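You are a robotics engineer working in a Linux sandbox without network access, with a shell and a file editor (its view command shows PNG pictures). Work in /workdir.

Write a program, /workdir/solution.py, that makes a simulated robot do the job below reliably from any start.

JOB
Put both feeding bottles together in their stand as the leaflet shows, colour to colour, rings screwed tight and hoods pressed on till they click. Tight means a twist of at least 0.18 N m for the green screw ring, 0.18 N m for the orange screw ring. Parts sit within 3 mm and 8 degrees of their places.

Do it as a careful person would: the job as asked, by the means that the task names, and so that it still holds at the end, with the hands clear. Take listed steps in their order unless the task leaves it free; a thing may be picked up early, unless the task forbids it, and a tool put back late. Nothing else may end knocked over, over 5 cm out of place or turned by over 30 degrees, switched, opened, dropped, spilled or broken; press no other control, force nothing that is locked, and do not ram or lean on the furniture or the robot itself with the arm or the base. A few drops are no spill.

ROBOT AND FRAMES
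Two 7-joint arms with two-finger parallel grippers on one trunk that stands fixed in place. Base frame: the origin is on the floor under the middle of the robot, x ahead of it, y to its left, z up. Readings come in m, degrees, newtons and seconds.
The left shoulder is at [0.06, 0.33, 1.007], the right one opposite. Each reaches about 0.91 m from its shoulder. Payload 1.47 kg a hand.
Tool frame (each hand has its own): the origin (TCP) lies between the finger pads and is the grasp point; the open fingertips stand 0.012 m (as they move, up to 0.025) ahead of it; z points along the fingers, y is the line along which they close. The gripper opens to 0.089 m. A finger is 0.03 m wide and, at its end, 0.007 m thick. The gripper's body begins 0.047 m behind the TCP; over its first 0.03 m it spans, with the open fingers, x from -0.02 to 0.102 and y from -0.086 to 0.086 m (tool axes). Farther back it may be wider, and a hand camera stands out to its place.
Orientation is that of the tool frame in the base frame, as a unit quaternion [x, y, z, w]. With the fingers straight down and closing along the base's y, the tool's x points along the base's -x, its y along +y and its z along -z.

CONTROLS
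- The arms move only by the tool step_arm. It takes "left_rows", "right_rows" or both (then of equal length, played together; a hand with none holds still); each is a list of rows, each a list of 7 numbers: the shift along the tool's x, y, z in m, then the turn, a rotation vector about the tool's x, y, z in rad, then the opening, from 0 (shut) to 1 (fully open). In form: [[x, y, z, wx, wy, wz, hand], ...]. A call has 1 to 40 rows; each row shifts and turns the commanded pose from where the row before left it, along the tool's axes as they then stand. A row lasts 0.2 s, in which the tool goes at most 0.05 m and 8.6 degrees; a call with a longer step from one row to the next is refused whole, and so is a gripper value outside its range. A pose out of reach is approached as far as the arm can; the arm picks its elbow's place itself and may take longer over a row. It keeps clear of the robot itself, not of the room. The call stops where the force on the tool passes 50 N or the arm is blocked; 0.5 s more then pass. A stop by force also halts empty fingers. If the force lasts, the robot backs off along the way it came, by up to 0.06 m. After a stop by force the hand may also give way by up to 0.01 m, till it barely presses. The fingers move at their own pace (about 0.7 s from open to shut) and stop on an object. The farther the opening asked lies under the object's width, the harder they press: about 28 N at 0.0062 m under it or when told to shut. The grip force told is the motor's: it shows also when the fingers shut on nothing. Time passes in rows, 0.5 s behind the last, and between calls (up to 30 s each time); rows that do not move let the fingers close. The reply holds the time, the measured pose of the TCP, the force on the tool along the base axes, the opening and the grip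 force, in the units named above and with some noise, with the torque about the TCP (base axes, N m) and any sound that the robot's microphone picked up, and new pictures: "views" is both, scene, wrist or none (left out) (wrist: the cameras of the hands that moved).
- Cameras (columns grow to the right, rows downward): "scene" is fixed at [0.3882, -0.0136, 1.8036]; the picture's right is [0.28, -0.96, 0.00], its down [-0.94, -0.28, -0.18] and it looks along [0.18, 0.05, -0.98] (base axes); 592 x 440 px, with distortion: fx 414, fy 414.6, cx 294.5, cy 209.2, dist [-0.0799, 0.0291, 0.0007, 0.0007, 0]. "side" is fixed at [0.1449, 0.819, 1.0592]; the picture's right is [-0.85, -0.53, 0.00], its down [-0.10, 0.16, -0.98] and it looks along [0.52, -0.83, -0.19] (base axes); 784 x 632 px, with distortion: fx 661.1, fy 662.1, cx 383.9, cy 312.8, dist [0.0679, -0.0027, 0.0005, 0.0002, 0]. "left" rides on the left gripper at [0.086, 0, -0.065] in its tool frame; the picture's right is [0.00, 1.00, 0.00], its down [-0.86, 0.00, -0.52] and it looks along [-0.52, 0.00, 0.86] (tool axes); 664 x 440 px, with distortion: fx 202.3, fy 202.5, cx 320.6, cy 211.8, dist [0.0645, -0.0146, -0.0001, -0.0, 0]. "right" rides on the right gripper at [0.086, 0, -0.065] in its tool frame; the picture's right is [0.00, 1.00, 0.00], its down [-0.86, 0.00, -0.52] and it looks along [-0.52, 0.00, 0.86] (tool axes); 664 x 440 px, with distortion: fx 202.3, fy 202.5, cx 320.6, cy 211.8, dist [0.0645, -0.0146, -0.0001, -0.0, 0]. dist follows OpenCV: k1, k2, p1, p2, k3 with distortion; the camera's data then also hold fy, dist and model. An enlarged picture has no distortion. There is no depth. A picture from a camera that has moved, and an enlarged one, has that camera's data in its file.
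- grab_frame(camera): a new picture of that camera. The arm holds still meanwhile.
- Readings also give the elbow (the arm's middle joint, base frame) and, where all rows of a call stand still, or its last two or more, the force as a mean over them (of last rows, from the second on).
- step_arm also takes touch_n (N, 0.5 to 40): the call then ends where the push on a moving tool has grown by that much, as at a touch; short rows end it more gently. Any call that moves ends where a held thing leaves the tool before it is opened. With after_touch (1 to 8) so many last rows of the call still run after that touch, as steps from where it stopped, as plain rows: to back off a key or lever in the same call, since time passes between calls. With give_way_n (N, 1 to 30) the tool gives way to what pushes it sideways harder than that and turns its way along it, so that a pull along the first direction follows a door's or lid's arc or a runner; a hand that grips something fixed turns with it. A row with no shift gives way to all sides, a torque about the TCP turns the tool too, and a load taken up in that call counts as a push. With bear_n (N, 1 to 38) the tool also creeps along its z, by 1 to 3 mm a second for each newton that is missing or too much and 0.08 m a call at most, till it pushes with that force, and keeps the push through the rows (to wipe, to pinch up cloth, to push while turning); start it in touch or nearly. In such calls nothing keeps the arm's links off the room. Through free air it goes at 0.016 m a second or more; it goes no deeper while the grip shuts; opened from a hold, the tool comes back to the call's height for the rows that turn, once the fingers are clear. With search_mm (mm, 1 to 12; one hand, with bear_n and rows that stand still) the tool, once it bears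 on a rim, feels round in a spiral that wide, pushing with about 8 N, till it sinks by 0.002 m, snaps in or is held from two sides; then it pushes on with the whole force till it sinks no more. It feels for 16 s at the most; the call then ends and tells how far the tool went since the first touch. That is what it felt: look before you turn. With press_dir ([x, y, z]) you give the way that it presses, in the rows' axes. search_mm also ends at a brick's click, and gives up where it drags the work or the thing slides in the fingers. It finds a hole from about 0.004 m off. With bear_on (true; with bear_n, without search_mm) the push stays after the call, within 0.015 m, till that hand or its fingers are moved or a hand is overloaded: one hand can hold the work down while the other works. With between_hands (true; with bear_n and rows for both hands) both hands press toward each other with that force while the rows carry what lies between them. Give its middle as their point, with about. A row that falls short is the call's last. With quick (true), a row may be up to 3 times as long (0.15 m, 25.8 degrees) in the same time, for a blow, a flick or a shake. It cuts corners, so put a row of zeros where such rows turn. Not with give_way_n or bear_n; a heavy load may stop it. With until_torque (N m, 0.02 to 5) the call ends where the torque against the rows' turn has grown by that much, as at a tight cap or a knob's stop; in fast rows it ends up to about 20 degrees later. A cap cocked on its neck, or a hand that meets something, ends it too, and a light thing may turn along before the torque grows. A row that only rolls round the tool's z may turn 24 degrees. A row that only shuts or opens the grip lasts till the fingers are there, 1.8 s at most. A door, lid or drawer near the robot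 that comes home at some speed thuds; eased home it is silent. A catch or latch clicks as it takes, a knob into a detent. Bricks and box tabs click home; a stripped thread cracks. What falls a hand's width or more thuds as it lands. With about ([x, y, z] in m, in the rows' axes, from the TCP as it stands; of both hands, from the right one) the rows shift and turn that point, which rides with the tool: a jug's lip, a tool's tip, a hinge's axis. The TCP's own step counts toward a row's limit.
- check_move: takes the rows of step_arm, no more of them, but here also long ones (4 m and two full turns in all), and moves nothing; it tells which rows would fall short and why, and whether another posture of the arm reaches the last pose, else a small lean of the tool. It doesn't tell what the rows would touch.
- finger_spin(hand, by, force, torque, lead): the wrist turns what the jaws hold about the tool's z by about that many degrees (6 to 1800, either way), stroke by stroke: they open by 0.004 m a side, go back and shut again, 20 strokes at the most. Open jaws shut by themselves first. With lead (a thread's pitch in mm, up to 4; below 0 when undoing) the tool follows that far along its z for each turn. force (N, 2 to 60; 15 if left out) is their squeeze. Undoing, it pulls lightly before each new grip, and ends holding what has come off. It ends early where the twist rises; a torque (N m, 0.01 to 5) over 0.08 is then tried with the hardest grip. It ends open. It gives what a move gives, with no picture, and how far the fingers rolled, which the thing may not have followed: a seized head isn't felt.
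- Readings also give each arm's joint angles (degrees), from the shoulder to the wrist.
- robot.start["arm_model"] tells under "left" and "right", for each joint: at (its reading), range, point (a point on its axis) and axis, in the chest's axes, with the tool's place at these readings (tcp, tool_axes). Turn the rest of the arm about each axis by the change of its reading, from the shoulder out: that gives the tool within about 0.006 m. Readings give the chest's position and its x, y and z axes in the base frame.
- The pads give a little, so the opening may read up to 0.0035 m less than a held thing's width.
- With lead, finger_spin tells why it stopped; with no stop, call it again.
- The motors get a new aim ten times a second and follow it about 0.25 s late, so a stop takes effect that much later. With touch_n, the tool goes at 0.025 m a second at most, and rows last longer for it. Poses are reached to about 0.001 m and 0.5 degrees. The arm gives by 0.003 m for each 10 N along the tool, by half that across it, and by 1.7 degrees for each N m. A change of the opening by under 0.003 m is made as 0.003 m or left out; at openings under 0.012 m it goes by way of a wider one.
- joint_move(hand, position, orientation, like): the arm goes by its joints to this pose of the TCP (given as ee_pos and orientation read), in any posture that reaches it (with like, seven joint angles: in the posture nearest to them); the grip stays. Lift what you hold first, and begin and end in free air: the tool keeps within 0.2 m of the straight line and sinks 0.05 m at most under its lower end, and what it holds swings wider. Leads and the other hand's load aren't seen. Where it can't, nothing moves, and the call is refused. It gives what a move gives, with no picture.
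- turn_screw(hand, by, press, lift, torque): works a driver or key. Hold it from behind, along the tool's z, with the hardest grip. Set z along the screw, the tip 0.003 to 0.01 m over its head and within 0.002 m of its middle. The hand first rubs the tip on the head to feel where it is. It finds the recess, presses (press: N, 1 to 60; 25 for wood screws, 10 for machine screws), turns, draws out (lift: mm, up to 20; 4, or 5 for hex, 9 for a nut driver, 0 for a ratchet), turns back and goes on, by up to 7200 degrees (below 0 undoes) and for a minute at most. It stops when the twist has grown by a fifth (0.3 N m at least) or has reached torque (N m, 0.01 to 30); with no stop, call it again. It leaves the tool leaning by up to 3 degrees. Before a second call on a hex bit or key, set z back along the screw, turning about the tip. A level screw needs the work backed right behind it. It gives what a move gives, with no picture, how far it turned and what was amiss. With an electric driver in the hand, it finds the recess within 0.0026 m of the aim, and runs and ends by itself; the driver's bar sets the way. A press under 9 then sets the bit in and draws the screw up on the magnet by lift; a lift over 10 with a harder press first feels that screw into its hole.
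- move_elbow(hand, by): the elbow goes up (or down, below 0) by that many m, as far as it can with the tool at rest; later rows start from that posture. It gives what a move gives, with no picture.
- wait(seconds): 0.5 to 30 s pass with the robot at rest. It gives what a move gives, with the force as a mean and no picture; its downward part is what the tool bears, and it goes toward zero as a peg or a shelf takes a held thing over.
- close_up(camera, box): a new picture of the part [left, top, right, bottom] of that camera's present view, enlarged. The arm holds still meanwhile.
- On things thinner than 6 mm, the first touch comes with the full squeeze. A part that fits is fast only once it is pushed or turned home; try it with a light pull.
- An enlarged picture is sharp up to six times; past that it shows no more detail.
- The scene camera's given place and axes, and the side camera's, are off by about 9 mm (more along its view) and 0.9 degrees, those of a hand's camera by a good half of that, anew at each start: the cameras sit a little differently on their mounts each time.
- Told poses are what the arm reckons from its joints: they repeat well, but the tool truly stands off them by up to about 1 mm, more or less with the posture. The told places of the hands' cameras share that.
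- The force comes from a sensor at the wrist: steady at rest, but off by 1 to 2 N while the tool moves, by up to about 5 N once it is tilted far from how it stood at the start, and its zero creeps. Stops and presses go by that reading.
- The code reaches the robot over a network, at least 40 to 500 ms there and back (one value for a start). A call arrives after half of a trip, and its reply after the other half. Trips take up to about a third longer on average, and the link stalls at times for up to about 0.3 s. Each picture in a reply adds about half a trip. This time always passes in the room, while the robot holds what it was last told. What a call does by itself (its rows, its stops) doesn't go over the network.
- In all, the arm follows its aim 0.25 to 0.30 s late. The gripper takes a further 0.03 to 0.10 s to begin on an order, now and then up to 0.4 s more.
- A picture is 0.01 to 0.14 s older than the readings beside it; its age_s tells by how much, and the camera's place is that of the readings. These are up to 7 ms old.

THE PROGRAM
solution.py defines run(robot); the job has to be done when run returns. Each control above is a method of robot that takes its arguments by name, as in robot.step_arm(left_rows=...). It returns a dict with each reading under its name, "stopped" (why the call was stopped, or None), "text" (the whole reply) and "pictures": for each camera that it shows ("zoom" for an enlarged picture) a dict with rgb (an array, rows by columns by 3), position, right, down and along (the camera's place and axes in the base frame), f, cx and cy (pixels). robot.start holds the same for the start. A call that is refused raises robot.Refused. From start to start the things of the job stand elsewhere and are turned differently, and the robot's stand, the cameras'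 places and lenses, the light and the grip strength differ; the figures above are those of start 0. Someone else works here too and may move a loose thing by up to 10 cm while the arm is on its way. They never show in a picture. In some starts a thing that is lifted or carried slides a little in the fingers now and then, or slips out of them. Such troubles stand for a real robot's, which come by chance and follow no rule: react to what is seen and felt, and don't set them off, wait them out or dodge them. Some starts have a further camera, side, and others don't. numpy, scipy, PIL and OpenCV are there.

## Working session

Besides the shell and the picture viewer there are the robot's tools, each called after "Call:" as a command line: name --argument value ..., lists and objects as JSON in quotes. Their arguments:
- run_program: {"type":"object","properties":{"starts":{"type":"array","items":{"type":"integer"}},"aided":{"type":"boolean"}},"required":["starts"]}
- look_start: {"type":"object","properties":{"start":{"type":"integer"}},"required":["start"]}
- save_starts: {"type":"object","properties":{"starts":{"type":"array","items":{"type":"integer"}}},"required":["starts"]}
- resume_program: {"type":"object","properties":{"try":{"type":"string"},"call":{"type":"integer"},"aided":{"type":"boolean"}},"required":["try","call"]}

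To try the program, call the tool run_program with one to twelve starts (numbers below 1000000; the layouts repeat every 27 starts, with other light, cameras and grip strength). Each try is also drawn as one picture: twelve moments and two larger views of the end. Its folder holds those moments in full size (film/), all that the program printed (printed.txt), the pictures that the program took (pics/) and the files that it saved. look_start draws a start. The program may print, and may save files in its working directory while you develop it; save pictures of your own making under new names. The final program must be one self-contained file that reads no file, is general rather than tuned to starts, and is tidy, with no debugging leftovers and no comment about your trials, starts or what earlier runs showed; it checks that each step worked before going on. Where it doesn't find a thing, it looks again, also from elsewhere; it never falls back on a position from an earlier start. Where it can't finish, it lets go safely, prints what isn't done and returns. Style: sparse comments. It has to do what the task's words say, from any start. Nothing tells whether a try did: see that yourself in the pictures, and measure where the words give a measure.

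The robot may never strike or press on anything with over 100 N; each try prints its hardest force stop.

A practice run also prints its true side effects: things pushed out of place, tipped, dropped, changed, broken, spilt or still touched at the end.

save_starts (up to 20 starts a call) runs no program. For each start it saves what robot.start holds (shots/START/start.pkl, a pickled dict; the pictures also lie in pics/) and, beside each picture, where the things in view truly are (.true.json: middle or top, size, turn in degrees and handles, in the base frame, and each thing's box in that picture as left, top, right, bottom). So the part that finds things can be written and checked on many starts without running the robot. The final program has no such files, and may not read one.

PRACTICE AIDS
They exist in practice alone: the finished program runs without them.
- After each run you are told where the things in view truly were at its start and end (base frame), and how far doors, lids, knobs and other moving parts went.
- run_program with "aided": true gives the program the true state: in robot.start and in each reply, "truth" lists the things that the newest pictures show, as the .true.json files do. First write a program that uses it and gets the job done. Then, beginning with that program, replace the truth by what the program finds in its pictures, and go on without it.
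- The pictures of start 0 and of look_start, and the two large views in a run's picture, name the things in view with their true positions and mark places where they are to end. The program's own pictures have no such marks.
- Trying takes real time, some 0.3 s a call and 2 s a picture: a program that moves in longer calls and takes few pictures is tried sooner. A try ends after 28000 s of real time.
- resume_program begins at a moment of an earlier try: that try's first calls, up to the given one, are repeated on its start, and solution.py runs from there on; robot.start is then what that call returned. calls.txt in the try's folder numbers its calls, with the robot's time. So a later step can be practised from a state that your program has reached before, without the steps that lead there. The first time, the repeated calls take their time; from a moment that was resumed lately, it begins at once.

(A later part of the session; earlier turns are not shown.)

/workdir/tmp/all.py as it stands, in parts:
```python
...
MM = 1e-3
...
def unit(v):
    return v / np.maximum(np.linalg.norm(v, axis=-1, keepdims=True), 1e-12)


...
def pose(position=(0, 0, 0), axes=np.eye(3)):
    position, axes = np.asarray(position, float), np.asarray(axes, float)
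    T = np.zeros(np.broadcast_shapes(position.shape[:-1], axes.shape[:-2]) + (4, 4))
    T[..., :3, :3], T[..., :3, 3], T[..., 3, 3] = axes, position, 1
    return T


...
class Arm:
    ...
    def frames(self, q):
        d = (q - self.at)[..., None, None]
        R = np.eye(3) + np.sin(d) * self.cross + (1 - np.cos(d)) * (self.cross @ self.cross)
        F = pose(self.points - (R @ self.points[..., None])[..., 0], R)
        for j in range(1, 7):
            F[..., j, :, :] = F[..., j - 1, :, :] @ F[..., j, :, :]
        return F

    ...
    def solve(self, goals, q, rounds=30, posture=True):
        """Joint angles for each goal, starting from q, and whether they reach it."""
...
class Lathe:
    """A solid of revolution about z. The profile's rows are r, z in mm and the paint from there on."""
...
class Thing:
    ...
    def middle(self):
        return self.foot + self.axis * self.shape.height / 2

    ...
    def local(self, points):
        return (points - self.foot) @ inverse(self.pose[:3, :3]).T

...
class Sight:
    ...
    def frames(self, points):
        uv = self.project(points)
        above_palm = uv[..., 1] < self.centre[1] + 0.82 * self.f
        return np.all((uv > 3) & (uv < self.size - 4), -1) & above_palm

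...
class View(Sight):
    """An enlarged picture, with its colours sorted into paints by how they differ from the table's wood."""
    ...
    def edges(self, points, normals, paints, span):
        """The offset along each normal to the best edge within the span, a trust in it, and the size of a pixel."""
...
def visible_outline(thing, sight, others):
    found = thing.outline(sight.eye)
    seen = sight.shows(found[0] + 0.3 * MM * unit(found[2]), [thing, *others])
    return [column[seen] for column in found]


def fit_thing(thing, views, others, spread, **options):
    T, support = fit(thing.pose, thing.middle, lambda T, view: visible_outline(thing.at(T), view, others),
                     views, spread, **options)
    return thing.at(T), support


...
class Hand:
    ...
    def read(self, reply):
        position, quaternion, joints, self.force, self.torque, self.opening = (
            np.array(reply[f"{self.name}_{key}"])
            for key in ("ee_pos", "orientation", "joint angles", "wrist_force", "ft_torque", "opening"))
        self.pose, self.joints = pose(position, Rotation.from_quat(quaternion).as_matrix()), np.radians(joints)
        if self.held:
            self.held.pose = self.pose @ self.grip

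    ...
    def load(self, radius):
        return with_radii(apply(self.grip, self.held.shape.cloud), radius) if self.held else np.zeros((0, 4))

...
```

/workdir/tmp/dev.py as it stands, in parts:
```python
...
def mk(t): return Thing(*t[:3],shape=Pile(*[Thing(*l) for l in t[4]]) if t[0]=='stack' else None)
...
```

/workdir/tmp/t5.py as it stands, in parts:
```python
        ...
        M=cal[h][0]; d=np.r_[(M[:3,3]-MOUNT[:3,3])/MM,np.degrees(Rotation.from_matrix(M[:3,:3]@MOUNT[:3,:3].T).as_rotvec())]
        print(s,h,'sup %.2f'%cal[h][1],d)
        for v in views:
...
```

```bash
cd /workdir; cat src/80_job.py
```

```text
# ---------------------------------------------------------------- the job

# Places from which each hand looks over its side of the table, with the tool's tilt.
OUTLOOKS = (((0.68, 0.11, 1.08), 22), ((0.68, 0.37, 1.08), 22), ((0.63, 0.37, 1.07), 8),
            ((0.63, 0.11, 1.07), 8), ((0.46, 0.11, 1.06), 12), ((0.46, 0.37, 1.06), 12))
SNUG, TIGHT, AWKWARD = 0.08, 0.29, 45


class Job:
    def __init__(self, robot):
        self.scene = Scene()
        self.rig = Rig(robot, self.scene)

    # ------------------------------------------------------------ looking

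    def survey(self):
        """Look over the whole table: check what is known, find what is missing, and map the rest."""
        rig, scene, views = self.rig, self.scene, []
        for hand in rig.hands:
            rig.park(rig.other(hand))
            if hand.camera is MOUNT:
                rig.calibrate(hand)
            for place, tilt in OUTLOOKS:
                aside = np.clip(rig.chance(3) / 100, (-0.04, -0.04, 0), (0.01, 0.04, 0.02))
                rig.travel(hand, hand.posture(place + aside, tilt))
                views.append(rig.view(hand, [100, 0, 540, 292]))
                views[-1].robot = np.vstack([views[-1].robot, carried(hand.pose, hand.load(0.008))])
        with scene.supposing(gone=[hand.held for hand in rig.hands]):
            scene.update(views)
        if any(stack.pose is None for stack in scene.stacks):
            raise Trouble("the stand is not to be seen")

    def pinpoint(self, view, thing, span):
        """Find a loose part or a stack again near its place, if the picture shows enough of it."""
        scene, others = self.scene, self.scene.things(thing)
        if len(visible_outline(thing, view, others)[0]) < 25:
            return
        found, support = refine(thing, [view], others)
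        if support < 0.7:
            trial = settle(thing, [view], others, span)[1]
            found, support = max(refine(trial, [view], others), (found, support), key=lambda fitted: fitted[1])
        moved = np.linalg.norm(found.middle - thing.middle) > 7 * MM or angle(found.axis, thing.axis) > 12
        if support < 0.45 or (moved and thing in scene.stacks):
            thing.lose()
            raise Trouble(f"the {thing} is not where it was")
        thing.pose = found.pose
        if moved:
            raise Trouble(f"the {thing} has moved")

    def feel(self, hand, view):
        """Find how the part sits in the fingers, where it can only slide and swing between the pads."""
        if not hand.grips(hand.grasp):
            raise Trouble(f"the {hand.held} has slipped out")
        axes, others = hand.pose[:3, :3] @ turn(X, -90), self.scene.things(hand.held)
        squash = min(1, hand.opening / hand.grasp.width) if hand.held.kind == "teat" else 1
        part = hand.held.at(about(hand.held.middle, axes @ np.diag([1, 1, squash]) @ axes.T) @ hand.held.pose)
        found, support = fit_thing(part, [view], others, (0.5, 0.5, 0.3, 0.3, 0.3, 1), axes=axes, spans=(1, 0.6))
        pivot = hand.pose[:3, 3] + 0.015 * hand.pose[:3, 2]
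        for swing, enough in ((0, 0.85), (32, 0.7), (96, 0.45)):
            if support < enough:
                trial = part
                for turns, span in ((range(-swing, swing + 1, 8), 0.02), ((-4, 0, 4), 0.005)) if swing else ():
                    trial = search(trial, [view], others, pivot, turns, span, axes)[1]
                trial, more = fit_thing(trial, [view], others, (3, 3, 0.5, 0.3, 0.3, 8), axes=axes)
                if more > support + 0.08 + 0.004 * angle(trial.axis, part.axis):
                    found, support = trial, more
        if support < 0.4:
            raise Trouble(f"the {part} is not seen in the fingers")
        hand.held.pose = found.pose @ inverse(part.pose) @ hand.held.pose
        hand.grip = inverse(hand.pose) @ hand.held.pose

    def vantage(self, hand, joints, stack):
        """Go to the posture, or to one near it from which the hand's camera sees more, and find the stack again."""
        rig, tool = self.rig, hand.arm.forward(joints)
        ways = np.array([-0.12 * tool[:3, 2] * (1, 1, 0), 0.09 * tool[:3, 1], 0.05 * UP])
        offsets = lattice((0, 1), (0, -1, 1), (0, 1), 0)[:, :3] @ ways
        tools = shifted(tool, offsets)
        postures, reached = hand.arm.solve(tools, joints, 10, posture=False)
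        seen = np.zeros(len(tools))
        for k in np.flatnonzero(reached & (rig.clearance(hand, postures) > 0.01)):
            load = [hand.held.at(tools[k] @ hand.grip)] if hand.held else []
            seen[k] = len(visible_outline(stack, rig.sight(hand, tools[k]), self.scene.things(stack, hand.held) + load)[0])
        rig.travel(hand, postures[np.argmax(np.minimum(seen, 150) / (1 + 8 * np.linalg.norm(offsets, axis=1)))])
        self.regard(hand, stack)

    def regard(self, hand, stack):
        view = self.rig.look(hand, [stack, hand.held] if hand.held else [stack])
        if hand.held:
            self.feel(hand, view)
        self.pinpoint(view, stack, 0.02)

    # ------------------------------------------------------------ handling parts

    def grip(self, hand, grasp, thing):
        self.rig.jaws(hand, grasp.order)
        if not hand.grips(grasp):
            raise Trouble(f"the fingers did not close on the {thing}")

    def let_go(self, hand, rise):
        hand.held = None
        self.rig.jaws(hand, min(hand.opening + PLAY + 2 * MM, FULL_OPENING))
        for goal in backed_off(hand.pose, np.array([STRADDLE, rise])):
            self.rig.slide(hand, goal, 0.015)

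    def pick(self, plan, part):
        rig, hand = self.rig, plan.hand
        rig.park(rig.other(hand))
        rig.jaws(hand, plan.grasp.width + PLAY)
        rig.travel(hand, plan.joints)
        self.pinpoint(rig.look(hand, [part], 0.04), part, 0.02)
        tool = part.pose @ plan.grip
        near = max(STRADDLE, part.cloud[:, 2].max() - TABLE + 0.012 - headroom(carried(tool, hand.spheres())))
        rig.slide(hand, backed_off(tool, near, plan.slant), 0.005, touch_n=5)
        self.pinpoint(rig.look(hand, [part]), part, 0.008)
        tool = part.pose @ plan.grip
        hand.haven = backed_off(tool, near, plan.slant)
        rig.slide(hand, hand.haven)
        rig.slide(hand, tool, 0.003, touch_n=4)
        self.grip(hand, plan.grasp, part)
        hand.held, hand.grasp, hand.grip = part, plan.grasp, inverse(hand.pose) @ part.pose
        hand.grip[1, 3] = inverse(plan.grip)[1, 3]
        hand.haven, top = shifted(hand.aim, np.array(plan_lift(rig, hand)))
        rig.slide(hand, hand.haven, 0.005, touch_n=6)
        hand.haven = None
        rig.slide(hand, top, 0.015)
        self.feel(hand, rig.look(hand, [part]))

    def put_down(self, hand, stack):
        rig, part = self.rig, hand.held
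        plan = plan_put(rig, hand, stack)
        rig.travel(hand, plan.joints)
        with contextlib.suppress(Trouble):
            self.feel(hand, rig.look(hand, [part]))
        tool = landing(hand, plan.grip)
        rig.slide(hand, shifted(tool, 0.1 * UP))
        rig.lower(hand, shifted(tool, -MM * UP), 0.006)
        if (hand.pose - tool)[2, 3] > 0.02:
            raise Trouble(f"something is in the way of the {part}")
        self.let_go(hand, RISE)
        part.pose = plan.grip

    def relocate(self, part, stack, plan):
        """Move a part to a place from which it is more easily brought to the stack."""
        self.pick(plan, part)
        self.put_down(plan.hand, stack)

    def make_room(self, part, stack):
        """Move away a neighbour that keeps the hands from the part."""
        others = [other for other in self.scene.loose if other is not part and other.pose is not None]
        for other in sorted(others, key=lambda other: np.linalg.norm(other.middle - part.middle))[:3]:
            with self.scene.supposing(gone=[other]):
                helps = np.isfinite(plan_fetch(self.rig, part).cost)
            plan = plan_fetch(self.rig, other) if helps else None
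            if plan and np.isfinite(plan.cost):
                return self.relocate(other, stack, plan)
        raise Trouble(f"no hand can take the {part}")

    def clear_way(self):
        """Bring forward the parts that the growing stacks would put out of reach."""
        rig, scene, kinds = self.rig, self.scene, list(SEATS)
        for part in [part for part in scene.loose if part.kind != "bottle" and part.pose is not None]:
            earlier = kinds[:kinds.index(part.kind)]
            with scene.supposing([other for other in scene.loose if other.kind in earlier], earlier + [part.kind]):
                later = plan_fetch(rig, part).cost
            if later > AWKWARD and (plan := plan_fetch(rig, part)).cost < later - 20:
                self.relocate(part, scene.stacks[0], plan)

    def seat(self, hand, stack):
        rig, part = self.rig, hand.held
        rise = stack.shape.height + 0.012 - SEATS[part.kind]
        plan = cheapest(rig, hand, hand.grasp, ROLLS, *rate(
            rig, hand, seat_pose(part, stack) @ ROLLS @ inverse(hand.grip), hand.grasp.width, LIFT, [part, stack]))
        if np.isinf(plan.cost):
            self.put_down(hand, stack)
            raise Trouble(f"the {part} had to be put down")
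        self.vantage(hand, plan.joints, stack)

        def tool(height):
            return shifted(seat_pose(part, stack) @ plan.grip @ inverse(hand.grip), height * UP)

        rig.slide(hand, shifted(tool(rise), UP * max(0, (hand.aim - tool(rise))[2, 3])))
        rig.slide(hand, tool(rise))
        self.regard(hand, stack)
        hand.haven = tool(rise)
        rig.slide(hand, tool(rise - 0.004))
        for _ in range(4):
            touched = rig.lower(hand, tool(-0.007), 0.022)
            self.feel(hand, rig.look(hand, [part]))
            if touched and seated(part, stack, 3.5 * MM):
                break
        else:
            raise Trouble(f"the {part} did not go down onto its seat")
        hand.haven = None
        self.let_go(hand, LIFT)
        self.inspect(hand, part, stack)

    def inspect(self, hand, part, stack):
        """See that a part just let go sits on its seat."""
        part.pose = seat_pose(part, stack)
        found, support = fit_thing(part, [self.rig.look(hand, [part])], self.scene.things(part), (1.5, 1.5, 1.5, 2, 2, 0))
        part.pose = found.pose
        if support < 0.45 or not seated(part, stack, 3.5 * MM):
            part.lose()
            raise Trouble(f"the {part} does not sit right")

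    def add(self, kind, stack):
        """Bring a part of this kind onto the stack."""
        rig, scene = self.rig, self.scene
        parts = [part for part in scene.loose if part.pose is not None
                 and (part.kind, part.colour) == (kind, PAINTS.get(kind, stack.colour))]
        for hand in rig.hands:
            if hand.held and (hand.held not in parts or hand.grasp is not GRASPS[kind] or rig.setbacks % 3 == 2):
                self.put_down(hand, stack)
        if not parts:
            raise Trouble(f"no {kind} for the {stack} is to be seen")
        hand = next((hand for hand in rig.hands if hand.held), None)
        part = hand.held if hand else next((part for part in parts if seated(part, stack, 3.5 * MM)), None)
        if not part:
            plan, part = min(((plan_transfer(rig, part, stack), part) for part in parts), key=lambda pair: pair[0].cost)
            if plan.cost > AWKWARD:
                fetch, part = min(((plan_fetch(rig, part), part) for part in parts), key=lambda pair: pair[0].cost)
                if np.isinf(fetch.cost):
                    self.make_room(part, stack)
                elif fetch.cost < plan.cost - 15:
                    self.relocate(part, stack, fetch)
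                plan, part = min(((plan_transfer(rig, part, stack), part) for part in parts), key=lambda pair: pair[0].cost)
            if np.isinf(plan.cost):
                raise Trouble(f"no hand can bring the {part} to the stand")
            hand = plan.hand
            self.pick(plan, part)
        if hand:
            self.seat(hand, stack)
        scene.loose.remove(part)
        heap(stack, kind)

    # ------------------------------------------------------------ working on a stack

    def reach(self, plan, stack, rise):
        """Look at the stack and come down to this height over the planned pose."""
        rig, hand = self.rig, plan.hand
        rig.jaws(hand, plan.grasp.width + PLAY)
        self.vantage(hand, plan.joints, stack)
        tool = stack.pose @ plan.grip
        rig.slide(hand, shifted(tool, UP * (hand.aim - tool)[2, 3]))
        rig.slide(hand, shifted(tool, rise * UP), 0.005, touch_n=5)

    def tighten(self, stack):
        """One hand holds the bottle while the other turns the ring, in short steps with the twist read after each."""
        rig, ring = self.rig, stack.shape.layers[-1]
        hold, screw, stroke = plan_hold(rig, stack)
        holder, hand, sunk = hold.hand, screw.hand, SEATS[ring.kind] - ring.foot[2]
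        rig.park(hand)
        self.reach(hold, stack, 0)
        self.grip(holder, HOLDING, f"{stack.colour} bottle")
        self.reach(screw, stack, -sunk)

        def tool(degrees, depth):
            return stack.pose @ pose(-min(depth, THREAD + MM) * UP, turn(UP, -degrees)) @ screw.grip

        def twist():
            return (hand.torque + np.cross(hand.pose[:3, 3] - stack.foot, hand.force))[2]

        snug, most = sunk > 0, 0
        for _ in range(1100 // stroke):
            self.grip(hand, SCREWING, ring)
            slack, turned = twist(), 0
            while turned < stroke and most < TIGHT:
                way = turned + np.array([3] if snug else [5, 10, 15] if stroke - turned > 14 else [stroke - turned])
                if rig.play(hand, [tool(degrees, sunk + PITCH * degrees / 360) for degrees in way]):
                    raise Trouble(f"the hand was stopped at the {ring}")
                turned, most = way[-1], twist() - slack
                snug = most > SNUG or (snug and turned < 15)
            sunk = THREAD if most >= TIGHT else min(sunk + PITCH * turned / 360, THREAD)
            heap(stack, ring.kind, sunk)
            rig.jaws(hand, SCREWING.width + PLAY)
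            if most >= TIGHT:
                break
            rig.play(hand, [tool(degrees, sunk) for degrees in np.linspace(turned, 0, 2 + int(turned / 7.5))[1:]])
        else:
            raise Trouble(f"the {ring} does not get tight")
        self.let_go(hand, RISE)
        rig.park(hand)
        self.let_go(holder, RISE + 0.02)

    def press(self, stack):
        """Push on the hood with the fingertips, harder bit by bit, till it clicks."""
        rig = self.rig

        def clicked():
            return any("snap" in sound for sound in rig.sounds)

        plan = best(cheapest(rig, hand, PRESSING, PRESSING.grips, *rate(
            rig, hand, stack.pose @ PRESSING.grips, PRESSING.width, 0.05, [stack])) for hand in rig.hands)
        if np.isinf(plan.cost):
            raise Trouble(f"no hand can press the {stack.colour} hood")
        hand = plan.hand
        rig.park(rig.other(hand))
        self.reach(plan, stack, 0.015)
        rig.jaws(hand, PRESSING.order)
        free = hand.force[2]
        rig.lower(hand, shifted(hand.aim, -0.02 * UP), 0.02)
        for _ in range(24):
            if clicked() or hand.force[2] - free > 44:
                break
            rig.play(hand, [shifted(hand.aim, -MM * UP)])
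        rig.slide(hand, shifted(hand.pose, 0.04 * UP), 0.005)
        if not clicked():
            raise Trouble(f"the {stack.colour} hood did not click")
        rig.sounds.clear()

    # ------------------------------------------------------------ the order of work

    def recover(self):
        """After a setback: let go of all but a loose part that is still held, and get clear."""
        rig = self.rig
        for hand in sorted(rig.hands, key=lambda hand: -hand.pose[2, 3]):
            if hand.held and not hand.grips(hand.grasp):
                hand.held.lose()
                hand.held = None
            if not hand.held and hand.order < hand.opening - 0.5 * MM:
                rig.jaws(hand, min(hand.opening + PLAY, FULL_OPENING))
            if hand.haven is not None:
                haven, hand.haven = hand.haven, None
                rig.play(hand, line(hand.aim, haven, 0.005))
            rise = 0.2 - headroom(carried(hand.pose, hand.spheres()))
            if rise > 0:
                rig.play(hand, line(hand.aim, shifted(hand.pose, rise * UP), 0.01))
                hand.aim = hand.pose

    def persist(self, step, *arguments):
        for self.rig.setbacks in range(8):
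            try:
                if self.rig.setbacks:
                    self.recover()
                if self.scene.missing() or self.rig.setbacks == 4:
                    self.survey()
                return step(*arguments)
            except Trouble as trouble:
                reason = trouble
        raise reason

    def steps(self):
        yield "parts behind the stand brought forward", self.clear_way
        stacks = self.scene.stacks
        for kind in SEATS:
            for stack in stacks:
                yield f"{kind} on the {stack.colour} side", self.add, kind, stack
                if kind == "hood":
                    yield f"{stack.colour} hood pressed on", self.press, stack
            if kind == "screw ring":
                for stack in stacks:
                    yield f"{stack.colour} ring screwed tight", self.tighten, stack


def run(robot):
    job = Job(robot)
    steps = list(job.steps())
    try:
        while steps:
            job.persist(*steps[0][1:])
            steps.pop(0)
    except Trouble as trouble:
        print(f"Gave up: {trouble}. Not done: {'; '.join(step[0] for step in steps)}.")
    for hand in job.rig.hands:
        with contextlib.suppress(Trouble):
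            job.recover()
            if hand.held:
                job.put_down(hand, None)
            job.rig.park(hand)
```

```bash
cd /workdir; cat tmp/dev.py tmp/l.py tmp/v.py tmp/s.py tmp/world.py tmp/t20.py tmp/t23.py
```

```text
import glob,pickle,time,sys,os
os.environ.setdefault('OMP_NUM_THREADS','1'); os.environ.setdefault('OPENBLAS_NUM_THREADS','1')
exec(compile(''.join(open(f).read() for f in sorted(glob.glob('/workdir/src/*.py'))),'/workdir/tmp/all.py','exec'))
open('/workdir/tmp/all.py','w').write(''.join(open(f).read() for f in sorted(glob.glob('/workdir/src/*.py'))))
cv2.setNumThreads(1)
np.set_printoptions(precision=2,suppress=True,linewidth=200)
def truth_things(tr):
    out=[]
    for t in tr:
        n=t['name']; c=np.array(t['centre']); f=np.r_[c[:2],t['foot_top_z'][0]]; col=n.split()[0]
        if 'feeding' in n: out.append(Thing('bottle',col,pose(f)))
        elif 'screw ring' in n: out.append(Thing('screw ring',col,pose(f)))
        elif 'hood' in n: out.append(Thing('hood',col,pose(f)))
        elif n=='teat': out.append(Thing('teat','tan',pose(f)))
        elif n=='vent tube': out.append(Thing('vent tube','blue',pose(c-UP*.0375)))
        elif n=='drip rack': out.append(Thing('rack','white',pose(f,turn(UP,t['yaw']))))
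        elif n=='bottle stand':
            R=turn(UP,t['yaw']); out+=[Thing('socket','green',pose(f-.046*R[:,0])),Thing('socket','orange',pose(f+.046*R[:,0])),Thing('plate','white',pose(f,R))]
    return out
def alltruth(log,st):
    seen={}
    for tr in [st['truth']]+[e['truth'] for e in log]:
        for t in tr or []: seen[(t['name'],tuple(np.round(t['centre'],2)))]=t
    return list(seen.values())
def load_survey(s):
    log,st=pickle.load(open(f'/workdir/runs/019_start{s}/survey.pkl','rb')); views=[]; cal={}
    for h in HANDS:
        E=[e for e in log if e['tag']=='fingers' and e['hand']==h]
        M,sup=calibrate([e['pic'] for e in E],[e['opening'] for e in E])
        im=E[0]['pic']['rgb'][:300].astype('f4'); wood=np.median(chroma(im)[im.max(-1)>70],0); cal[h]=(M,sup,wood)
        for e in log:
            if e['tag']=='survey' and e['hand']==h:
                c=e['pic']; T=pose(c['position'],Rotation.from_matrix(np.column_stack([c['right'],c['down'],c['along']])).as_matrix())@inverse(MOUNT)
                S=hand_spheres(e['opening'])[:-4]; views.append(View(c,T@M,wood,np.c_[apply(T,S[:,:3]),S[:,3]])); views[-1].hand=h
    return views,truth_things(alltruth(log,st)),cal,st
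def draw(view,things,im=None,col=(0,0,255),k=1):
    im=cv2.resize(view.image[...,::-1].astype('u1'),None,fx=k,fy=k) if im is None else im
    for t in things:
        if isinstance(t.shape,Blocks):
            for m,h in zip(t.shape.middles,t.shape.halves):
                C=view.project(apply(t.pose,m+h*lattice((-1,1),(-1,1),(-1,1),0)[:,:3]))*k
                if np.abs(C).max()<5000:
                    for a in range(8):
                        for b in (1,2,4):
                            if a&b: cv2.line(im,tuple(C[a].astype(int).tolist()),tuple(C[a^b].astype(int).tolist()),(255,0,0),1)
            continue
        p,_,sd,_=t.outline(view.eye); p=p[view.shows(p+.3*MM*unit(sd),things)]
        for u in np.rint((view.project(p)+.5)*k-.5).astype(int): im[max(0,u[1]):u[1]+k,max(0,u[0]):u[0]+k]=col
    return im
def mk(t): return Thing(*t[:3],shape=Pile(*[Thing(*l) for l in t[4]]) if t[0]=='stack' else None)
def load_views(run):
    run=glob.glob(f'/workdir/runs/{run}*')[0]; out={}
    for e in pickle.load(open(run+'/views.pkl','rb')):
        e['make']=(lambda e=e: View(dict(e['pic'],rgb=cv2.imdecode(e['jpg'],1)),e['tool']@e['camera'],e['wood'],e['robot']))
        e['T']=[mk(t) for t in e['things']]; e['held']=next((T for T,t in zip(e['T'],e['things']) if t[3]),None); out[e['n']]=e
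    return out
def montage(ims,cols=3,w=640):
    ims=[cv2.resize(i,(w,int(w*440/664)),interpolation=cv2.INTER_AREA) for i in ims]
    while len(ims)%cols: ims.append(ims[0]*0)
    cv2.imwrite('/workdir/tmp/a.png',np.vstack([np.hstack(ims[i:i+cols]) for i in range(0,len(ims),cols)]))
# l.py RUN from to [all]: compact log
import sys,re,glob
f=glob.glob(f'/workdir/runs/{sys.argv[1]}*')[0]+'/printed.txt'; a,b=int(sys.argv[2]),int(sys.argv[3]); full=len(sys.argv)>4
for l in open(f):
    m=re.match(r'\s*(\d+) ',l)
    if not m or not a<=int(m[1])<=b: continue
    if not full and (' miss ' in l or '. joint' in l or 'REFUSED' in l or '  from [' in l): continue
    l=re.sub(r"\['stopped in row (\d+) \(\w+ hand\): the force on the tool changed.*",r'TOUCH\1',l); l=re.sub(r'\s+',' ',l).replace('[ ','[').replace(' ]',']').replace('. step_ ','').replace('screw ring','ring').replace('blue vent tube','vent').replace('tan teat','teat')
    print(l.strip()[:150])
# v.py RUN n1 n2 ... : pictures with the believed outlines (before the fit)
exec(open('/workdir/tmp/dev.py').read())
E=load_views(sys.argv[1]); ims=[]
for n in map(int,sys.argv[2:]):
    e=E[min(E,key=lambda k:abs(k-n))]; v=e['make'](); im=cv2.imdecode(e['jpg'],1)[...,::-1].copy()
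    T=[t for t in e['T'] if v.frames(t.middle[None])[0] or np.linalg.norm(t.middle-e['tool'][:3,3])<.2]
    im=draw(v,T,im); cv2.putText(im,str(e['n']),(5,20),0,.7,(0,255,255),2); ims.append(im)
montage(ims,3 if len(ims)!=4 else 2)
# s.py RUN n:kind ... : fit a thing in a view and colour outline points by support
exec(open('/workdir/tmp/dev.py').read())
def supported(t,v,others,span=.6*MM):
    p,tg,sd,pa=visible_outline(t,v,others); n=unit(np.cross(tg,p-v.eye)); n*=np.where(np.sum(n*sd,1)<0,-1,1)[:,None]
    off,tr,px=v.edges(p,n,pa,span); ok=(np.abs(off)<3*(.4*px+.1*MM))
    return p,ok&(tr>.03),pa
if __name__=='__main__':
  ims=[]
  for a in sys.argv[1:]:
    run,n,kind=a.split(':'); E=load_views(run if '_' in run else '*_start'+run); e=E[min(E,key=lambda k:abs(k-int(n)))]; v=e['make']()
    t=e['held'] if kind=='held' else min((t for t in e['T'] if t.kind.startswith(kind)),key=lambda t:angle(t.middle-v.eye,v.axes[:,2])); o=[x for x in e['T'] if x is not t]
    t,s=fit_thing(t,[v],o,(1,1,1,1,1,1)); p,ok,pa=supported(t,v,o); im=cv2.imdecode(e['jpg'],1)[...,::-1].copy()
    for u,k in zip(np.rint(v.project(p)).astype(int),ok): cv2.circle(im,u.tolist(),2,(255,255,0) if k else (0,0,255),-1)
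    cv2.putText(im,'%s %.2f'%(a,ok.mean()),(5,20),0,.7,(0,255,255),2); ims.append(im)
  montage(ims,3 if len(ims)!=4 else 2)
exec(open('/workdir/tmp/dev.py').read())
class Fake:
    Refused=KeyError
def world(s):
    P,H=pickle.load(open(f'/workdir/tmp/world{s}.pkl','rb')); P=[Thing(*p) if p[0] not in('socket','stack') else Thing('stack',p[1],p[2],1) for p in P]
    r=Fake(); r.start=pickle.load(open(f'/workdir/shots/{s}/start.pkl','rb')); sc=Scene(); sc.set_clutter(H); rig=Rig(r,sc); sc.H=H
    for t in [sc.rack,sc.plate,*sc.loose,*sc.stacks]:
        p=next(p for p in P if str(p)==str(t)); P.remove(p); t.pose=p.pose
    sc.area=[t.middle[:2] for t in sc.things()]
    for h in rig.hands: h.joints=h.parking; h.pose=h.arm.forward(h.joints)
    return rig,sc
def put(sc,p,stack):
    sc.loose.remove(p); stack.shape=Pile(*stack.shape.layers,p.at(pose(SEATS[p.kind]*UP)))
def desc(p):
    z=p.grip[:3,2]; return '%s%s w%.0f t%d c%.0f'%(p.hand.name[0],'S'*p.slant,p.grasp.width/MM,round(angle(z,-UP)*np.sign(p.grip[2,0]+1e-9)),p.cost) if np.isfinite(p.cost) else '-'
COL=dict(green=(0,170,0),orange=(0,130,255),blue=(255,60,0),tan=(120,190,220),white=(150,150,150))
def topmap(sc,centre,half,px,extra=()):
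    k=px/(2*half[1]); h=int(2*half[0]*k)
    r,c=np.mgrid[:h,:px]; P=np.stack([centre[0]+half[0]-r/k,centre[1]+half[1]-c/k],-1)
    H=ndimage.map_coordinates(sc.H,np.moveaxis((P-GRID[0,0,:2])/CELL,-1,0),order=0)
    im=np.dstack([255-np.clip(H*700+(H>0)*40,0,255)]*2+[255-np.clip(H*300,0,255)]).astype('u1')
    uv=lambda p: np.rint(np.c_[(centre[1]+half[1]-p[:,1])*k,(centre[0]+half[0]-p[:,0])*k]).astype(np.int32)
    for t in sc.things():
        if t.kind=='vent tube':
            for z in np.arange(0,.075,.002):
                rr=np.interp(z,(0,.044,.054,.0589,.059,.062,.0621,.075),(3.5,3.5,16,16,20.5,20.5,10,10))*MM
                a=np.linspace(0,6.3,20); cv2.fillConvexPoly(im,cv2.convexHull(uv(apply(t.pose,np.c_[rr*np.cos(a),rr*np.sin(a),0*a+z]))),COL['blue'])
        elif t.kind=='rack':
            for m,hh in zip(t.shape.middles,t.shape.halves): cv2.polylines(im,[cv2.convexHull(uv(apply(t.pose,m+hh*lattice((-1,1),(-1,1),(-1,1),0)[:,:3])))],True,(0,0,0),1)
        else: cv2.fillConvexPoly(im,cv2.convexHull(uv(apply(t.pose,t.shape.cloud))),COL[t.colour]); cv2.putText(im,{'screw ring':'r','stack':'','plate':''}.get(t.kind,t.kind[0]),(uv(t.middle[None])[0]+(-3,3)).tolist(),0,.35,(0,0,0))
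    for S in extra:
        for u,s in zip(uv(S[:,:3]),S): cv2.circle(im,u.tolist(),int(s[3]*k),(200,0,200),1)
    return cv2.copyMakeBorder(im,1,1,1,1,0)
def grid(ims,cols):
    while len(ims)%cols: ims.append(ims[0]*0)
    cv2.imwrite('/workdir/tmp/a.png',np.vstack([np.hstack(ims[i:i+cols]) for i in range(0,len(ims),cols)]))
exec(open('/workdir/tmp/world.py').read())
for s in map(int,sys.argv[1:]):
    rig,sc=world(s); t0=time.time(); out=[]
    for kind in SEATS:
        for stack in sc.stacks:
            pl,p=min([(plan_transfer(rig,p,stack),p) for p in sc.loose if p.kind==kind and p.colour==PAINTS.get(kind,stack.colour)],key=lambda c:c[0].cost)
            if pl.cost>45: out.append('%s(%.2f,%.2f):%s|F %s;'%(kind[0],*p.middle[:2],desc(pl),desc(plan_fetch(rig,p))))
            put(sc,p,stack)
        if kind=='screw ring':
            for stack in sc.stacks:
                try: a,b,n=plan_hold(rig,stack); out+=['[H %s S %s %d]'%(desc(a),desc(b),n)]*int(a.cost+b.cost>60)
                except Trouble: out.append('[NOHOLD]')
    print(s,'%.0fs'%(time.time()-t0),' '.join(out),flush=True)
exec(open('/workdir/tmp/dev.py').read())
E=load_views('024_start79'); e=E[258]
for t in e['truth']:
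    if t['name'] in('teat','vent tube','green screw ring','green hood','green feeding bottle'): print({k:t[k] for k in t if k not in('box','handles')})
ims=[]
for run,n in (('024_start90',157),('024_start90',163),('024_start79',170),('024_start79',180)):
    e=load_views(run)[n]; v=e['make'](); t=e['held']; u=v.project(t.cloud); c=(u.min(0)+u.max(0))/2; h=np.ptp(u,axis=0).max()*.6
    M=np.array([[240/h,0,240-240/h*c[0]],[0,240/h,240-240/h*c[1]]]); ims.append(cv2.warpAffine(cv2.imdecode(e['jpg'],1)[...,::-1],M,(480,480),flags=cv2.INTER_CUBIC))
cv2.imwrite('tmp/a.png',np.hstack(ims))
```

View /workdir/tmp/a.png

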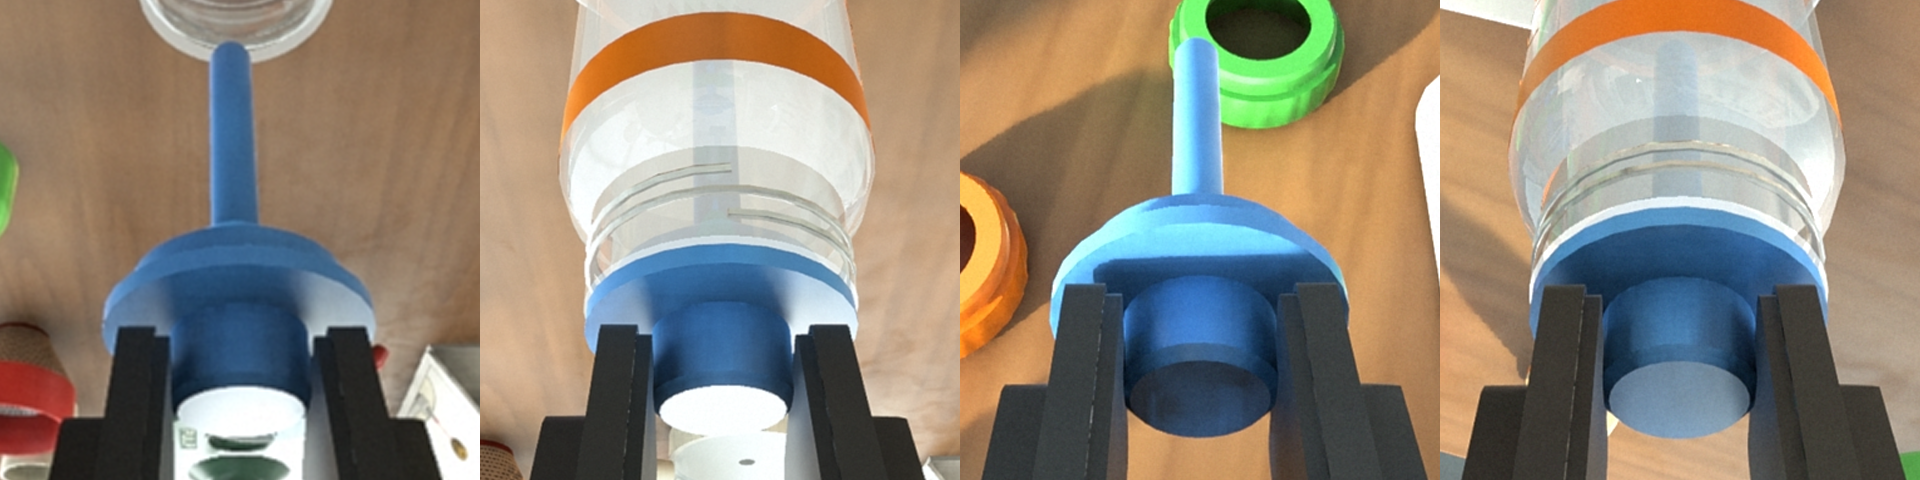

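```bash
cd /workdir; cp -r src src_ctx5; ls -la runs/024_*/views.pkl runs/022_*/views.pkl | awk '{print $5,$9}'; python tmp/l.py 024_start79 150 200
```

```text
14769668 runs/022_start54/views.pkl
29162675 runs/022_start55/views.pkl
29155109 runs/022_start56/views.pkl
12098463 runs/022_start57/views.pkl
15839435 runs/022_start58/views.pkl
13883994 runs/022_start59/views.pkl
36182926 runs/022_start60/views.pkl
17314549 runs/022_start61/views.pkl
32887615 runs/022_start62/views.pkl
33896774 runs/022_start9/views.pkl
34797600 runs/024_start79/views.pkl
18596315 runs/024_start82/views.pkl
32579943 runs/024_start90/views.pkl
151 fit vent sup 0.81 n 21 mv [0. 0. 0.1] 0.0 err [-0.8 2.5 4.1] tilt 74.2/66
151 fit vent sup 0.86 n 22 mv [-0.1 0.2 0.3] 0.7 err [-0.9 2.6 4.3] tilt 73.5/66
152 l 2 [451.1 -69.4 869.2] F [-0.1 -0.1 -0.2] Tz 0.02 op 8.0 27.9
153 l 31 [451.5 -69.6 775.9] F [-0.2 0.3 -0.3] Tz 0.02 op 8.0 28.1 TOUCH26
154 l 2 [451.6 -69.5 775.9] F [-0.1 0.3 -0.2] Tz 0.02 op 20.0 0.1
155 l 4 [451.5 -69.2 821.4] F [-0.1 0.3 -0.1] Tz 0.02 op 20.0 0.0
156 l 6 [451.7 -69.2 906.9] F [0. 0.2 -0.2] Tz 0.01 op 20.0 0.0
156 > pick right tilt -10 cost 18 w20 q[-4, 16, 3, 124, 61, 79, -141] vent
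159 r 2 [360.3 -450.5 1080.5] F [0.2 0.1 0.4] Tz 0.00 op 30.0 0.1
162 fit vent sup 0.69 n 125 mv [-1.7 -3.7 0.6] 3.0 err [-1.3 -1.7 1.3] tilt 71.0/74
162 fit vent sup 0.69 n 125 mv [0.1 -0.9 0.6] 3.0 err [-1.3 -1.7 1.4] tilt 71.0/74
163 r 17 [467.5 -135. 818.8] F [0.5 0.4 -0.6] Tz 0.07 op 30.0 0.1
164 fit vent sup 0.63 n 107 mv [1.2 0.1 0.3] 1.9 err [-0.1 -1.6 1.7] tilt 72.4/74
164 fit vent sup 0.63 n 106 mv [-0.4 -1.3 0.2] 1.9 err [-0.1 -1.5 1.5] tilt 72.5/74
165 r 1 [467. -136.2 817.7] F [0.5 0.5 -0.8] Tz 0.08 op 30.0 0.0
166 r 16 [467.2 -135.8 771.5] F [0.6 0.4 -0.6] Tz 0.09 op 30.0 0.0
167 r 2 [467.1 -135.9 771.4] F [0.4 0.6 -0.5] Tz 0.09 op 20.4 27.2
168 r 10 [467.1 -135.9 816.4] F [0.4 0.5 -1.] Tz 0.06 op 20.4 27.0
169 r 4 [467.7 -135.9 871.2] F [0.4 0.3 -1.] Tz 0.06 op 20.4 26.9
170 fit vent sup 0.49 n 83 mv [-0. 0.4 -0.] 0.6 err [0.7 -1.4 1.3] tilt 73.2/75
170 fit vent sup 0.47 n 84 mv [-0.1 0.6 -0.4] 0.8 err [0.7 -1.2 0.9] tilt 73.5/75
170 fit vent sup 0.57 n 84 mv [1. -3.5 7.3] 3.1 err [0.6 -0.9 0.4] tilt 73.5/75
170 > seat right orange stack
174 fit vent sup 0.60 n 83 mv [-0.1 0.1 0.1] 0.1 err [0.1 -0.4 1.7] tilt 0.3/2
174 fit vent sup 0.70 n 83 mv [-0.1 -0.1 0.1] 0.2 err [0.1 -0.5 1.8] tilt 0.4/2
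174 fit vent sup 0.73 n 91 mv [0.5 0.5 -0.2] 0.5 err [-13.1 -7.9 -16.7] tilt 3.6/2
174 fit orange stack sup 0.77 n 205 mv [-0.9 0.3 0.] 0.0 err [-1.7 -0.3 0.] tilt 0.0/0
175 r 1 [570.6 -86.1 980.1] F [0.3 0.7 0.1] Tz 0.01 op 20.4 27.1
176 r 1 [570.3 -86.1 972.3] F [0. 0.8 0.2] Tz 0.02 op 20.4 27.2
177 fit vent sup 0.77 n 84 mv [0.1 -0.1 -0.] 0.2 err [0.3 -0.6 1.3] tilt 0.3/2
177 fit vent sup 0.77 n 84 mv [0.1 -0.2 -0.1] 0.2 err [0.3 -0.7 1.2] tilt 0.4/2
177 fit orange stack sup 0.74 n 204 mv [-0. -0.1 0.] 0.0 err [-1.7 -0.3 0.] tilt 0.0/0
178 r 1 [570.5 -86.1 967.3] F [0.2 0.7 0.4] Tz 0.02 op 20.4 26.5
179 r 37 [571.5 -86.1 901.4] F [0.3 0.4 1.1] Tz 0.01 op 20.4 26.6 TOUCH32
180 fit vent sup 0.62 n 39 mv [-0.4 -0.2 0.4] 1.3 err [0.6 -0.6 1.7] tilt 1.2/1
180 fit vent sup 0.74 n 38 mv [-1.8 -0.8 -1.1] 1.3 err [-0.8 -1.2 0.2] tilt 1.3/1
181 r 2 [570. -86.9 901.5] F [0.5 0.5 0.3] Tz 0.01 op 32.4 0.0
182 r 4 [568.3 -86.9 946.8] F [0.1 1. 0.6] Tz 0.02 op 32.4 0.0
183 r 3 [569.4 -87.5 981.6] F [0.1 0.5 0.4] Tz 0.01 op 32.4 0.0
183 > inspect right vent orange stack
184 fit vent sup 0.96 n 75 mv [-0.5 -0.8 0.] 0.2 err [-1. -0.8 0.5] tilt 0.2/0
184 > add teat green stack
184 > pick right tilt 0 cost 0 w31 q[29, -16, 0, 145, 0, 51, -2] teat
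185 r 2 [569.5 -87.4 981.5] F [0.2 0.4 0.3] Tz 0.01 op 40.4 0.0
188 fit teat sup 0.61 n 87 mv [1.1 -1.5 0.] 0.0 err [-0.7 -0.3 0.] tilt 0.0/0
188 fit teat sup 0.60 n 87 mv [-0.3 -0.6 0.] 0.0 err [-0.7 -0.4 0.] tilt 0.0/0
189 r 17 [378.2 -159.3 817.9] F [0.1 0.4 0.4] Tz 0.00 op 40.4 0.1
190 fit teat sup 0.61 n 80 mv [0.9 -0.2 0.] 0.0 err [0.2 -0.6 0.] tilt 0.0/0
190 fit teat sup 0.62 n 80 mv [-0.2 -0.5 0.] 0.0 err [0.2 -0.6 0.] tilt 0.0/0
191 r 1 [379.2 -159.8 817.9] F [0. 0.3 0.3] Tz 0.00 op 40.4 0.1
192 r 17 [379.4 -159.9 769.5] F [0.1 0.4 0.5] Tz 0.01 op 40.4 0.1
193 r 2 [379.5 -159.9 770.] F [-0.1 0.3 1.1] Tz 0.01 op 28.4 2.0
194 r 10 [379.3 -160. 814.4] F [0.2 0.3 0.3] Tz 0.00 op 28.4 2.3
195 r 4 [379.2 -160.1 869.5] F [0.1 0.3 0.4] Tz 0.00 op 28.4 2.0
196 fit teat sup 0.66 n 47 mv [-0. -0.1 0.] 0.1 err [-0.2 -0.4 -0.7] tilt 0.2/0
196 fit teat sup 0.62 n 47 mv [-0.7 -0.5 -0.7] 2.4 err [-0.9 -0.9 -1.5] tilt 2.4/0
196 fit teat sup 0.76 n 45 mv [1.5 0.6 2.] 0.8 err [-2.6 -2. -3.8] tilt 7.2/0
196 > seat right green stack
199 fit teat sup 0.74 n 47 mv [0. 0. -0.1] 0.1 err [0.1 -1.1 -1.1] tilt 0.2/0
199 fit teat sup 0.73 n 46 mv [-0.5 -0.3 -0.9] 0.3 err [-0.5 -1.4 -1.9] tilt 0.5/0
199 fit green stack sup 0.65 n 249 mv [-1.4 -1.5 0.] 0.0 err [-2.2 -0.1 0.] tilt 0.0/0
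199 fit green stack sup 0.64 n 249 mv [-0.8 0.3 0.] 0.0 err [-2.2 -0.1 0.] tilt 0.0/0
200 r 1 [547.1 2.7 980.9] F [0. 0.2 0.1] Tz 0.00 op 28.4 1.9
```

```bash
cd /workdir; python - <<'E'
import pickle
for r in ('022_start54','024_start79'):
    v=pickle.load(open(f'runs/{r}/views.pkl','rb')); print(len(v), v[-1].keys(), v[-1]['things'][0], len(v[-1]['things'][0]))
E
cat > tmp/cal.py <<'E'
# cal.py KIND : joint fit of a profile to close views
exec(open('/workdir/tmp/dev.py').read())
def allviews():
    for run in sorted(glob.glob('/workdir/runs/02[245]_*/views.pkl'))+sorted(glob.glob('/workdir/runs/0[3-9]*/views.pkl')):
        for e in pickle.load(open(run,'rb')):
            e['run']=run.split('/')[-2]; e['things']=[(t+([],))[:5] for t in e['things'] if t[0]!='socket']
            e['make']=(lambda e=e: View(dict(e['pic'],rgb=cv2.imdecode(e['jpg'],1)),e['tool']@e['camera'],e['wood'],e['robot']))
            e['T']=[mk(t) for t in e['things']]; e['held']=next((T for T,t in zip(e['T'],e['things']) if t[3]),None); yield e
def gather(kind,maxd=.2):
    out=[]
    for e in allviews():
        cam=e['tool']@e['camera']
        for t in e['T']:
            if t.kind==kind and np.linalg.norm(t.middle-cam[:3,3])<maxd and e['pic']['f']>450 and not(kind=='teat' and t is e['held']):
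                v=e['make']()
                if not v.frames(t.middle[None])[0]: continue
                o=[x for x in e['T'] if x is not t and np.linalg.norm(x.middle-t.middle)<.2]
                f,s=fit_thing(t,[v],o,(2,2,2,4,4,4)); n=len(visible_outline(f,v,o)[0])
                if s>.5 and n>50 and np.linalg.norm(f.middle-t.middle)<.005: v.paints={k:p.astype('f4') for k,p in v.paints.items() if k in(t.colour,'white')}; out.append([f,v,o,s,e['run'][-2:]+':%d'%e['n'],t is e['held']])
    return out
def joint(D,prof,ties,rounds=5,usepaint=False):
    """ties: list of (name, [(vertex, coord)...], prior sd mm)"""
    prof=[list(p) for p in prof]; P0=[prof[t[1][0][0]][t[1][0][1]] for t in ties]
    for it,span in enumerate((1.5,1,1,.7,.6,.6)[:rounds]):
        sh=Lathe(*map(tuple,prof)); H=np.diag([t[2]**-2. for t in ties])/MM**2; cur=np.array([prof[t[1][0][0]][t[1][0][1]] for t in ties]); g=-H@((cur-P0)*MM); sup=[]
        for d in D:
            t,v,o=d[:3]; t.shape=sh; t,s=fit_thing(t,[v],o,(1,1,1,2,2,2),spans=(span,.6)); d[0]=t; d[3]=s; sup.append(s)
            p,tg,sd,pa=visible_outline(t,v,o); n=unit(np.cross(tg,p-v.eye)); n*=np.where(np.sum(n*sd,1)<0,-1,1)[:,None]
            off,tr,px=v.edges(p,n,pa if usepaint else None,span*MM); L=t.local(p); rz=np.c_[np.hypot(*L.T[:2]),L[:,2]]
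            of=rz[:,None]-sh.starts; sr=np.clip((of*sh.steps).sum(-1)/(sh.steps**2).sum(-1),0,1); k=np.linalg.norm(of-sr[...,None]*sh.steps,axis=-1).argmin(1); a=sr[np.arange(len(k)),k]
            W=np.zeros((len(k),len(prof))); W[np.arange(len(k)),k]=1-a; W[np.arange(len(k)),(k+1)%len(prof)]+=a
            rad=unit(L*(1,1,0))@t.pose[:3,:3].T; c=[(n*rad).sum(1),n@t.axis]
            Js=np.column_stack([sum(W[:,i]*c[j] for i,j in tie[1]) for tie in ties]); Jp=np.c_[n,np.cross(p-t.middle,n)]
            noise=.4*px+.1*MM; w=tr/(1+(off/np.maximum(.6*span*MM,noise))**2)**2/(2*noise)**2
            A=Jp.T@(w[:,None]*Jp)+np.diag(np.r_[[1e6]*3,[800]*3]); B=Js.T@(w[:,None]*Jp); Ai=np.linalg.inv(A)
            H+=Js.T@(w[:,None]*Js)-B@Ai@B.T; g+=Js.T@(w*off)-B@Ai@(Jp.T@(w*off))
        st=np.linalg.solve(H,g)/MM
        for tie,s in zip(ties,st):
            for i,j in tie[1]: prof[i][j]+=s
        print('sup %.2f'%np.mean(sup),' '.join('%s %.1f'%(t[0],prof[t[1][0][0]][t[1][0][1]]) for t in ties),flush=True)
    print('sd',np.sqrt(np.diag(np.linalg.inv(H)))/MM); return prof
E
cat > tmp/t24.py <<'E'
exec(open('/workdir/tmp/cal.py').read())
D=gather('vent tube'); print(len(D),np.mean([d[3] for d in D]))
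prof=[(0,0,"own"),(2.8,0),(3.5,1),(3.5,44),(16,54),(16,59),(20.5,59),(20.5,62),(10,62),(10,73),(8.5,75),(0,75)]
ties=[('tip',[(0,1),(1,1),(2,1)],1),('stem',[(2,0),(3,0)],1),('cone0',[(3,1)],3),('plug',[(4,0),(5,0)],1),('cone1',[(4,1)],2),('fz0',[(5,1),(6,1)],.01),('fr',[(6,0),(7,0)],.1),('fz1',[(7,1),(8,1)],1),('kr',[(8,0),(9,0)],1),('ch',[(9,1)],1),('tr',[(10,0)],1),('top',[(10,1),(11,1)],1)]
prof=joint(D,prof,ties,6)
print([(d[4],round(d[3],2)) for d in D if d[3]<.7])
pickle.dump(prof,open('/tmp/ventprof.pkl','wb'))
E
time python tmp/t24.py
```

```text
32 dict_keys(['n', 'hand', 'pic', 'jpg', 'tool', 'camera', 'wood', 'robot', 'opening', 'things', 'truth']) ('rack', 'white', array([[-0.05233596, -0.99862953,  0.        ,  0.73716327],
       [ 0.99862953, -0.05233596,  0.        ,  0.2692449 ],
       [ 0.        ,  0.        ,  1.        ,  0.74      ],
       [ 0.        ,  0.        ,  0.        ,  1.        ]]), False) 4
79 dict_keys(['n', 'hand', 'pic', 'jpg', 'tool', 'camera', 'wood', 'robot', 'opening', 'things', 'truth']) ('plate', 'white', array([[ 0.25014331,  0.96820882,  0.        ,  0.55836654],
       [-0.96820882,  0.25014331,  0.        , -0.04046762],
       [ 0.        ,  0.        ,  1.        ,  0.74      ],
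       [ 0.        ,  0.        ,  0.        ,  1.        ]]), False, []) 5
36 0.7730189202289617
sup 0.79 tip 0.1 stem 4.0 cone0 44.1 plug 16.3 cone1 54.2 fz0 59.0 fr 20.4 fz1 62.4 kr 10.3 ch 72.4 tr 9.2 top 74.4
sup 0.88 tip 0.2 stem 4.0 cone0 44.0 plug 16.4 cone1 54.2 fz0 59.0 fr 20.3 fz1 62.5 kr 10.5 ch 72.0 tr 9.1 top 74.5
sup 0.90 tip 0.1 stem 4.0 cone0 43.8 plug 16.5 cone1 54.1 fz0 59.0 fr 20.3 fz1 62.5 kr 10.5 ch 71.9 tr 9.1 top 74.5
sup 0.90 tip 0.1 stem 4.0 cone0 43.7 plug 16.5 cone1 54.0 fz0 59.0 fr 20.3 fz1 62.4 kr 10.5 ch 71.9 tr 9.0 top 74.5
sup 0.91 tip -0.0 stem 4.0 cone0 43.6 plug 16.5 cone1 53.9 fz0 59.0 fr 20.4 fz1 62.4 kr 10.5 ch 71.8 tr 9.0 top 74.4
sup 0.91 tip -0.1 stem 4.0 cone0 43.6 plug 16.5 cone1 53.7 fz0 59.0 fr 20.4 fz1 62.4 kr 10.5 ch 71.8 tr 9.0 top 74.4
sd [0.25 0.02 0.16 0.12 0.17 0.01 0.04 0.13 0.03 0.17 0.12 0.14]
[('58:160', np.float64(0.58)), ('79:164', np.float64(0.69))]
real	0m12.260s
user	0m11.580s
sys	0m0.524s
```

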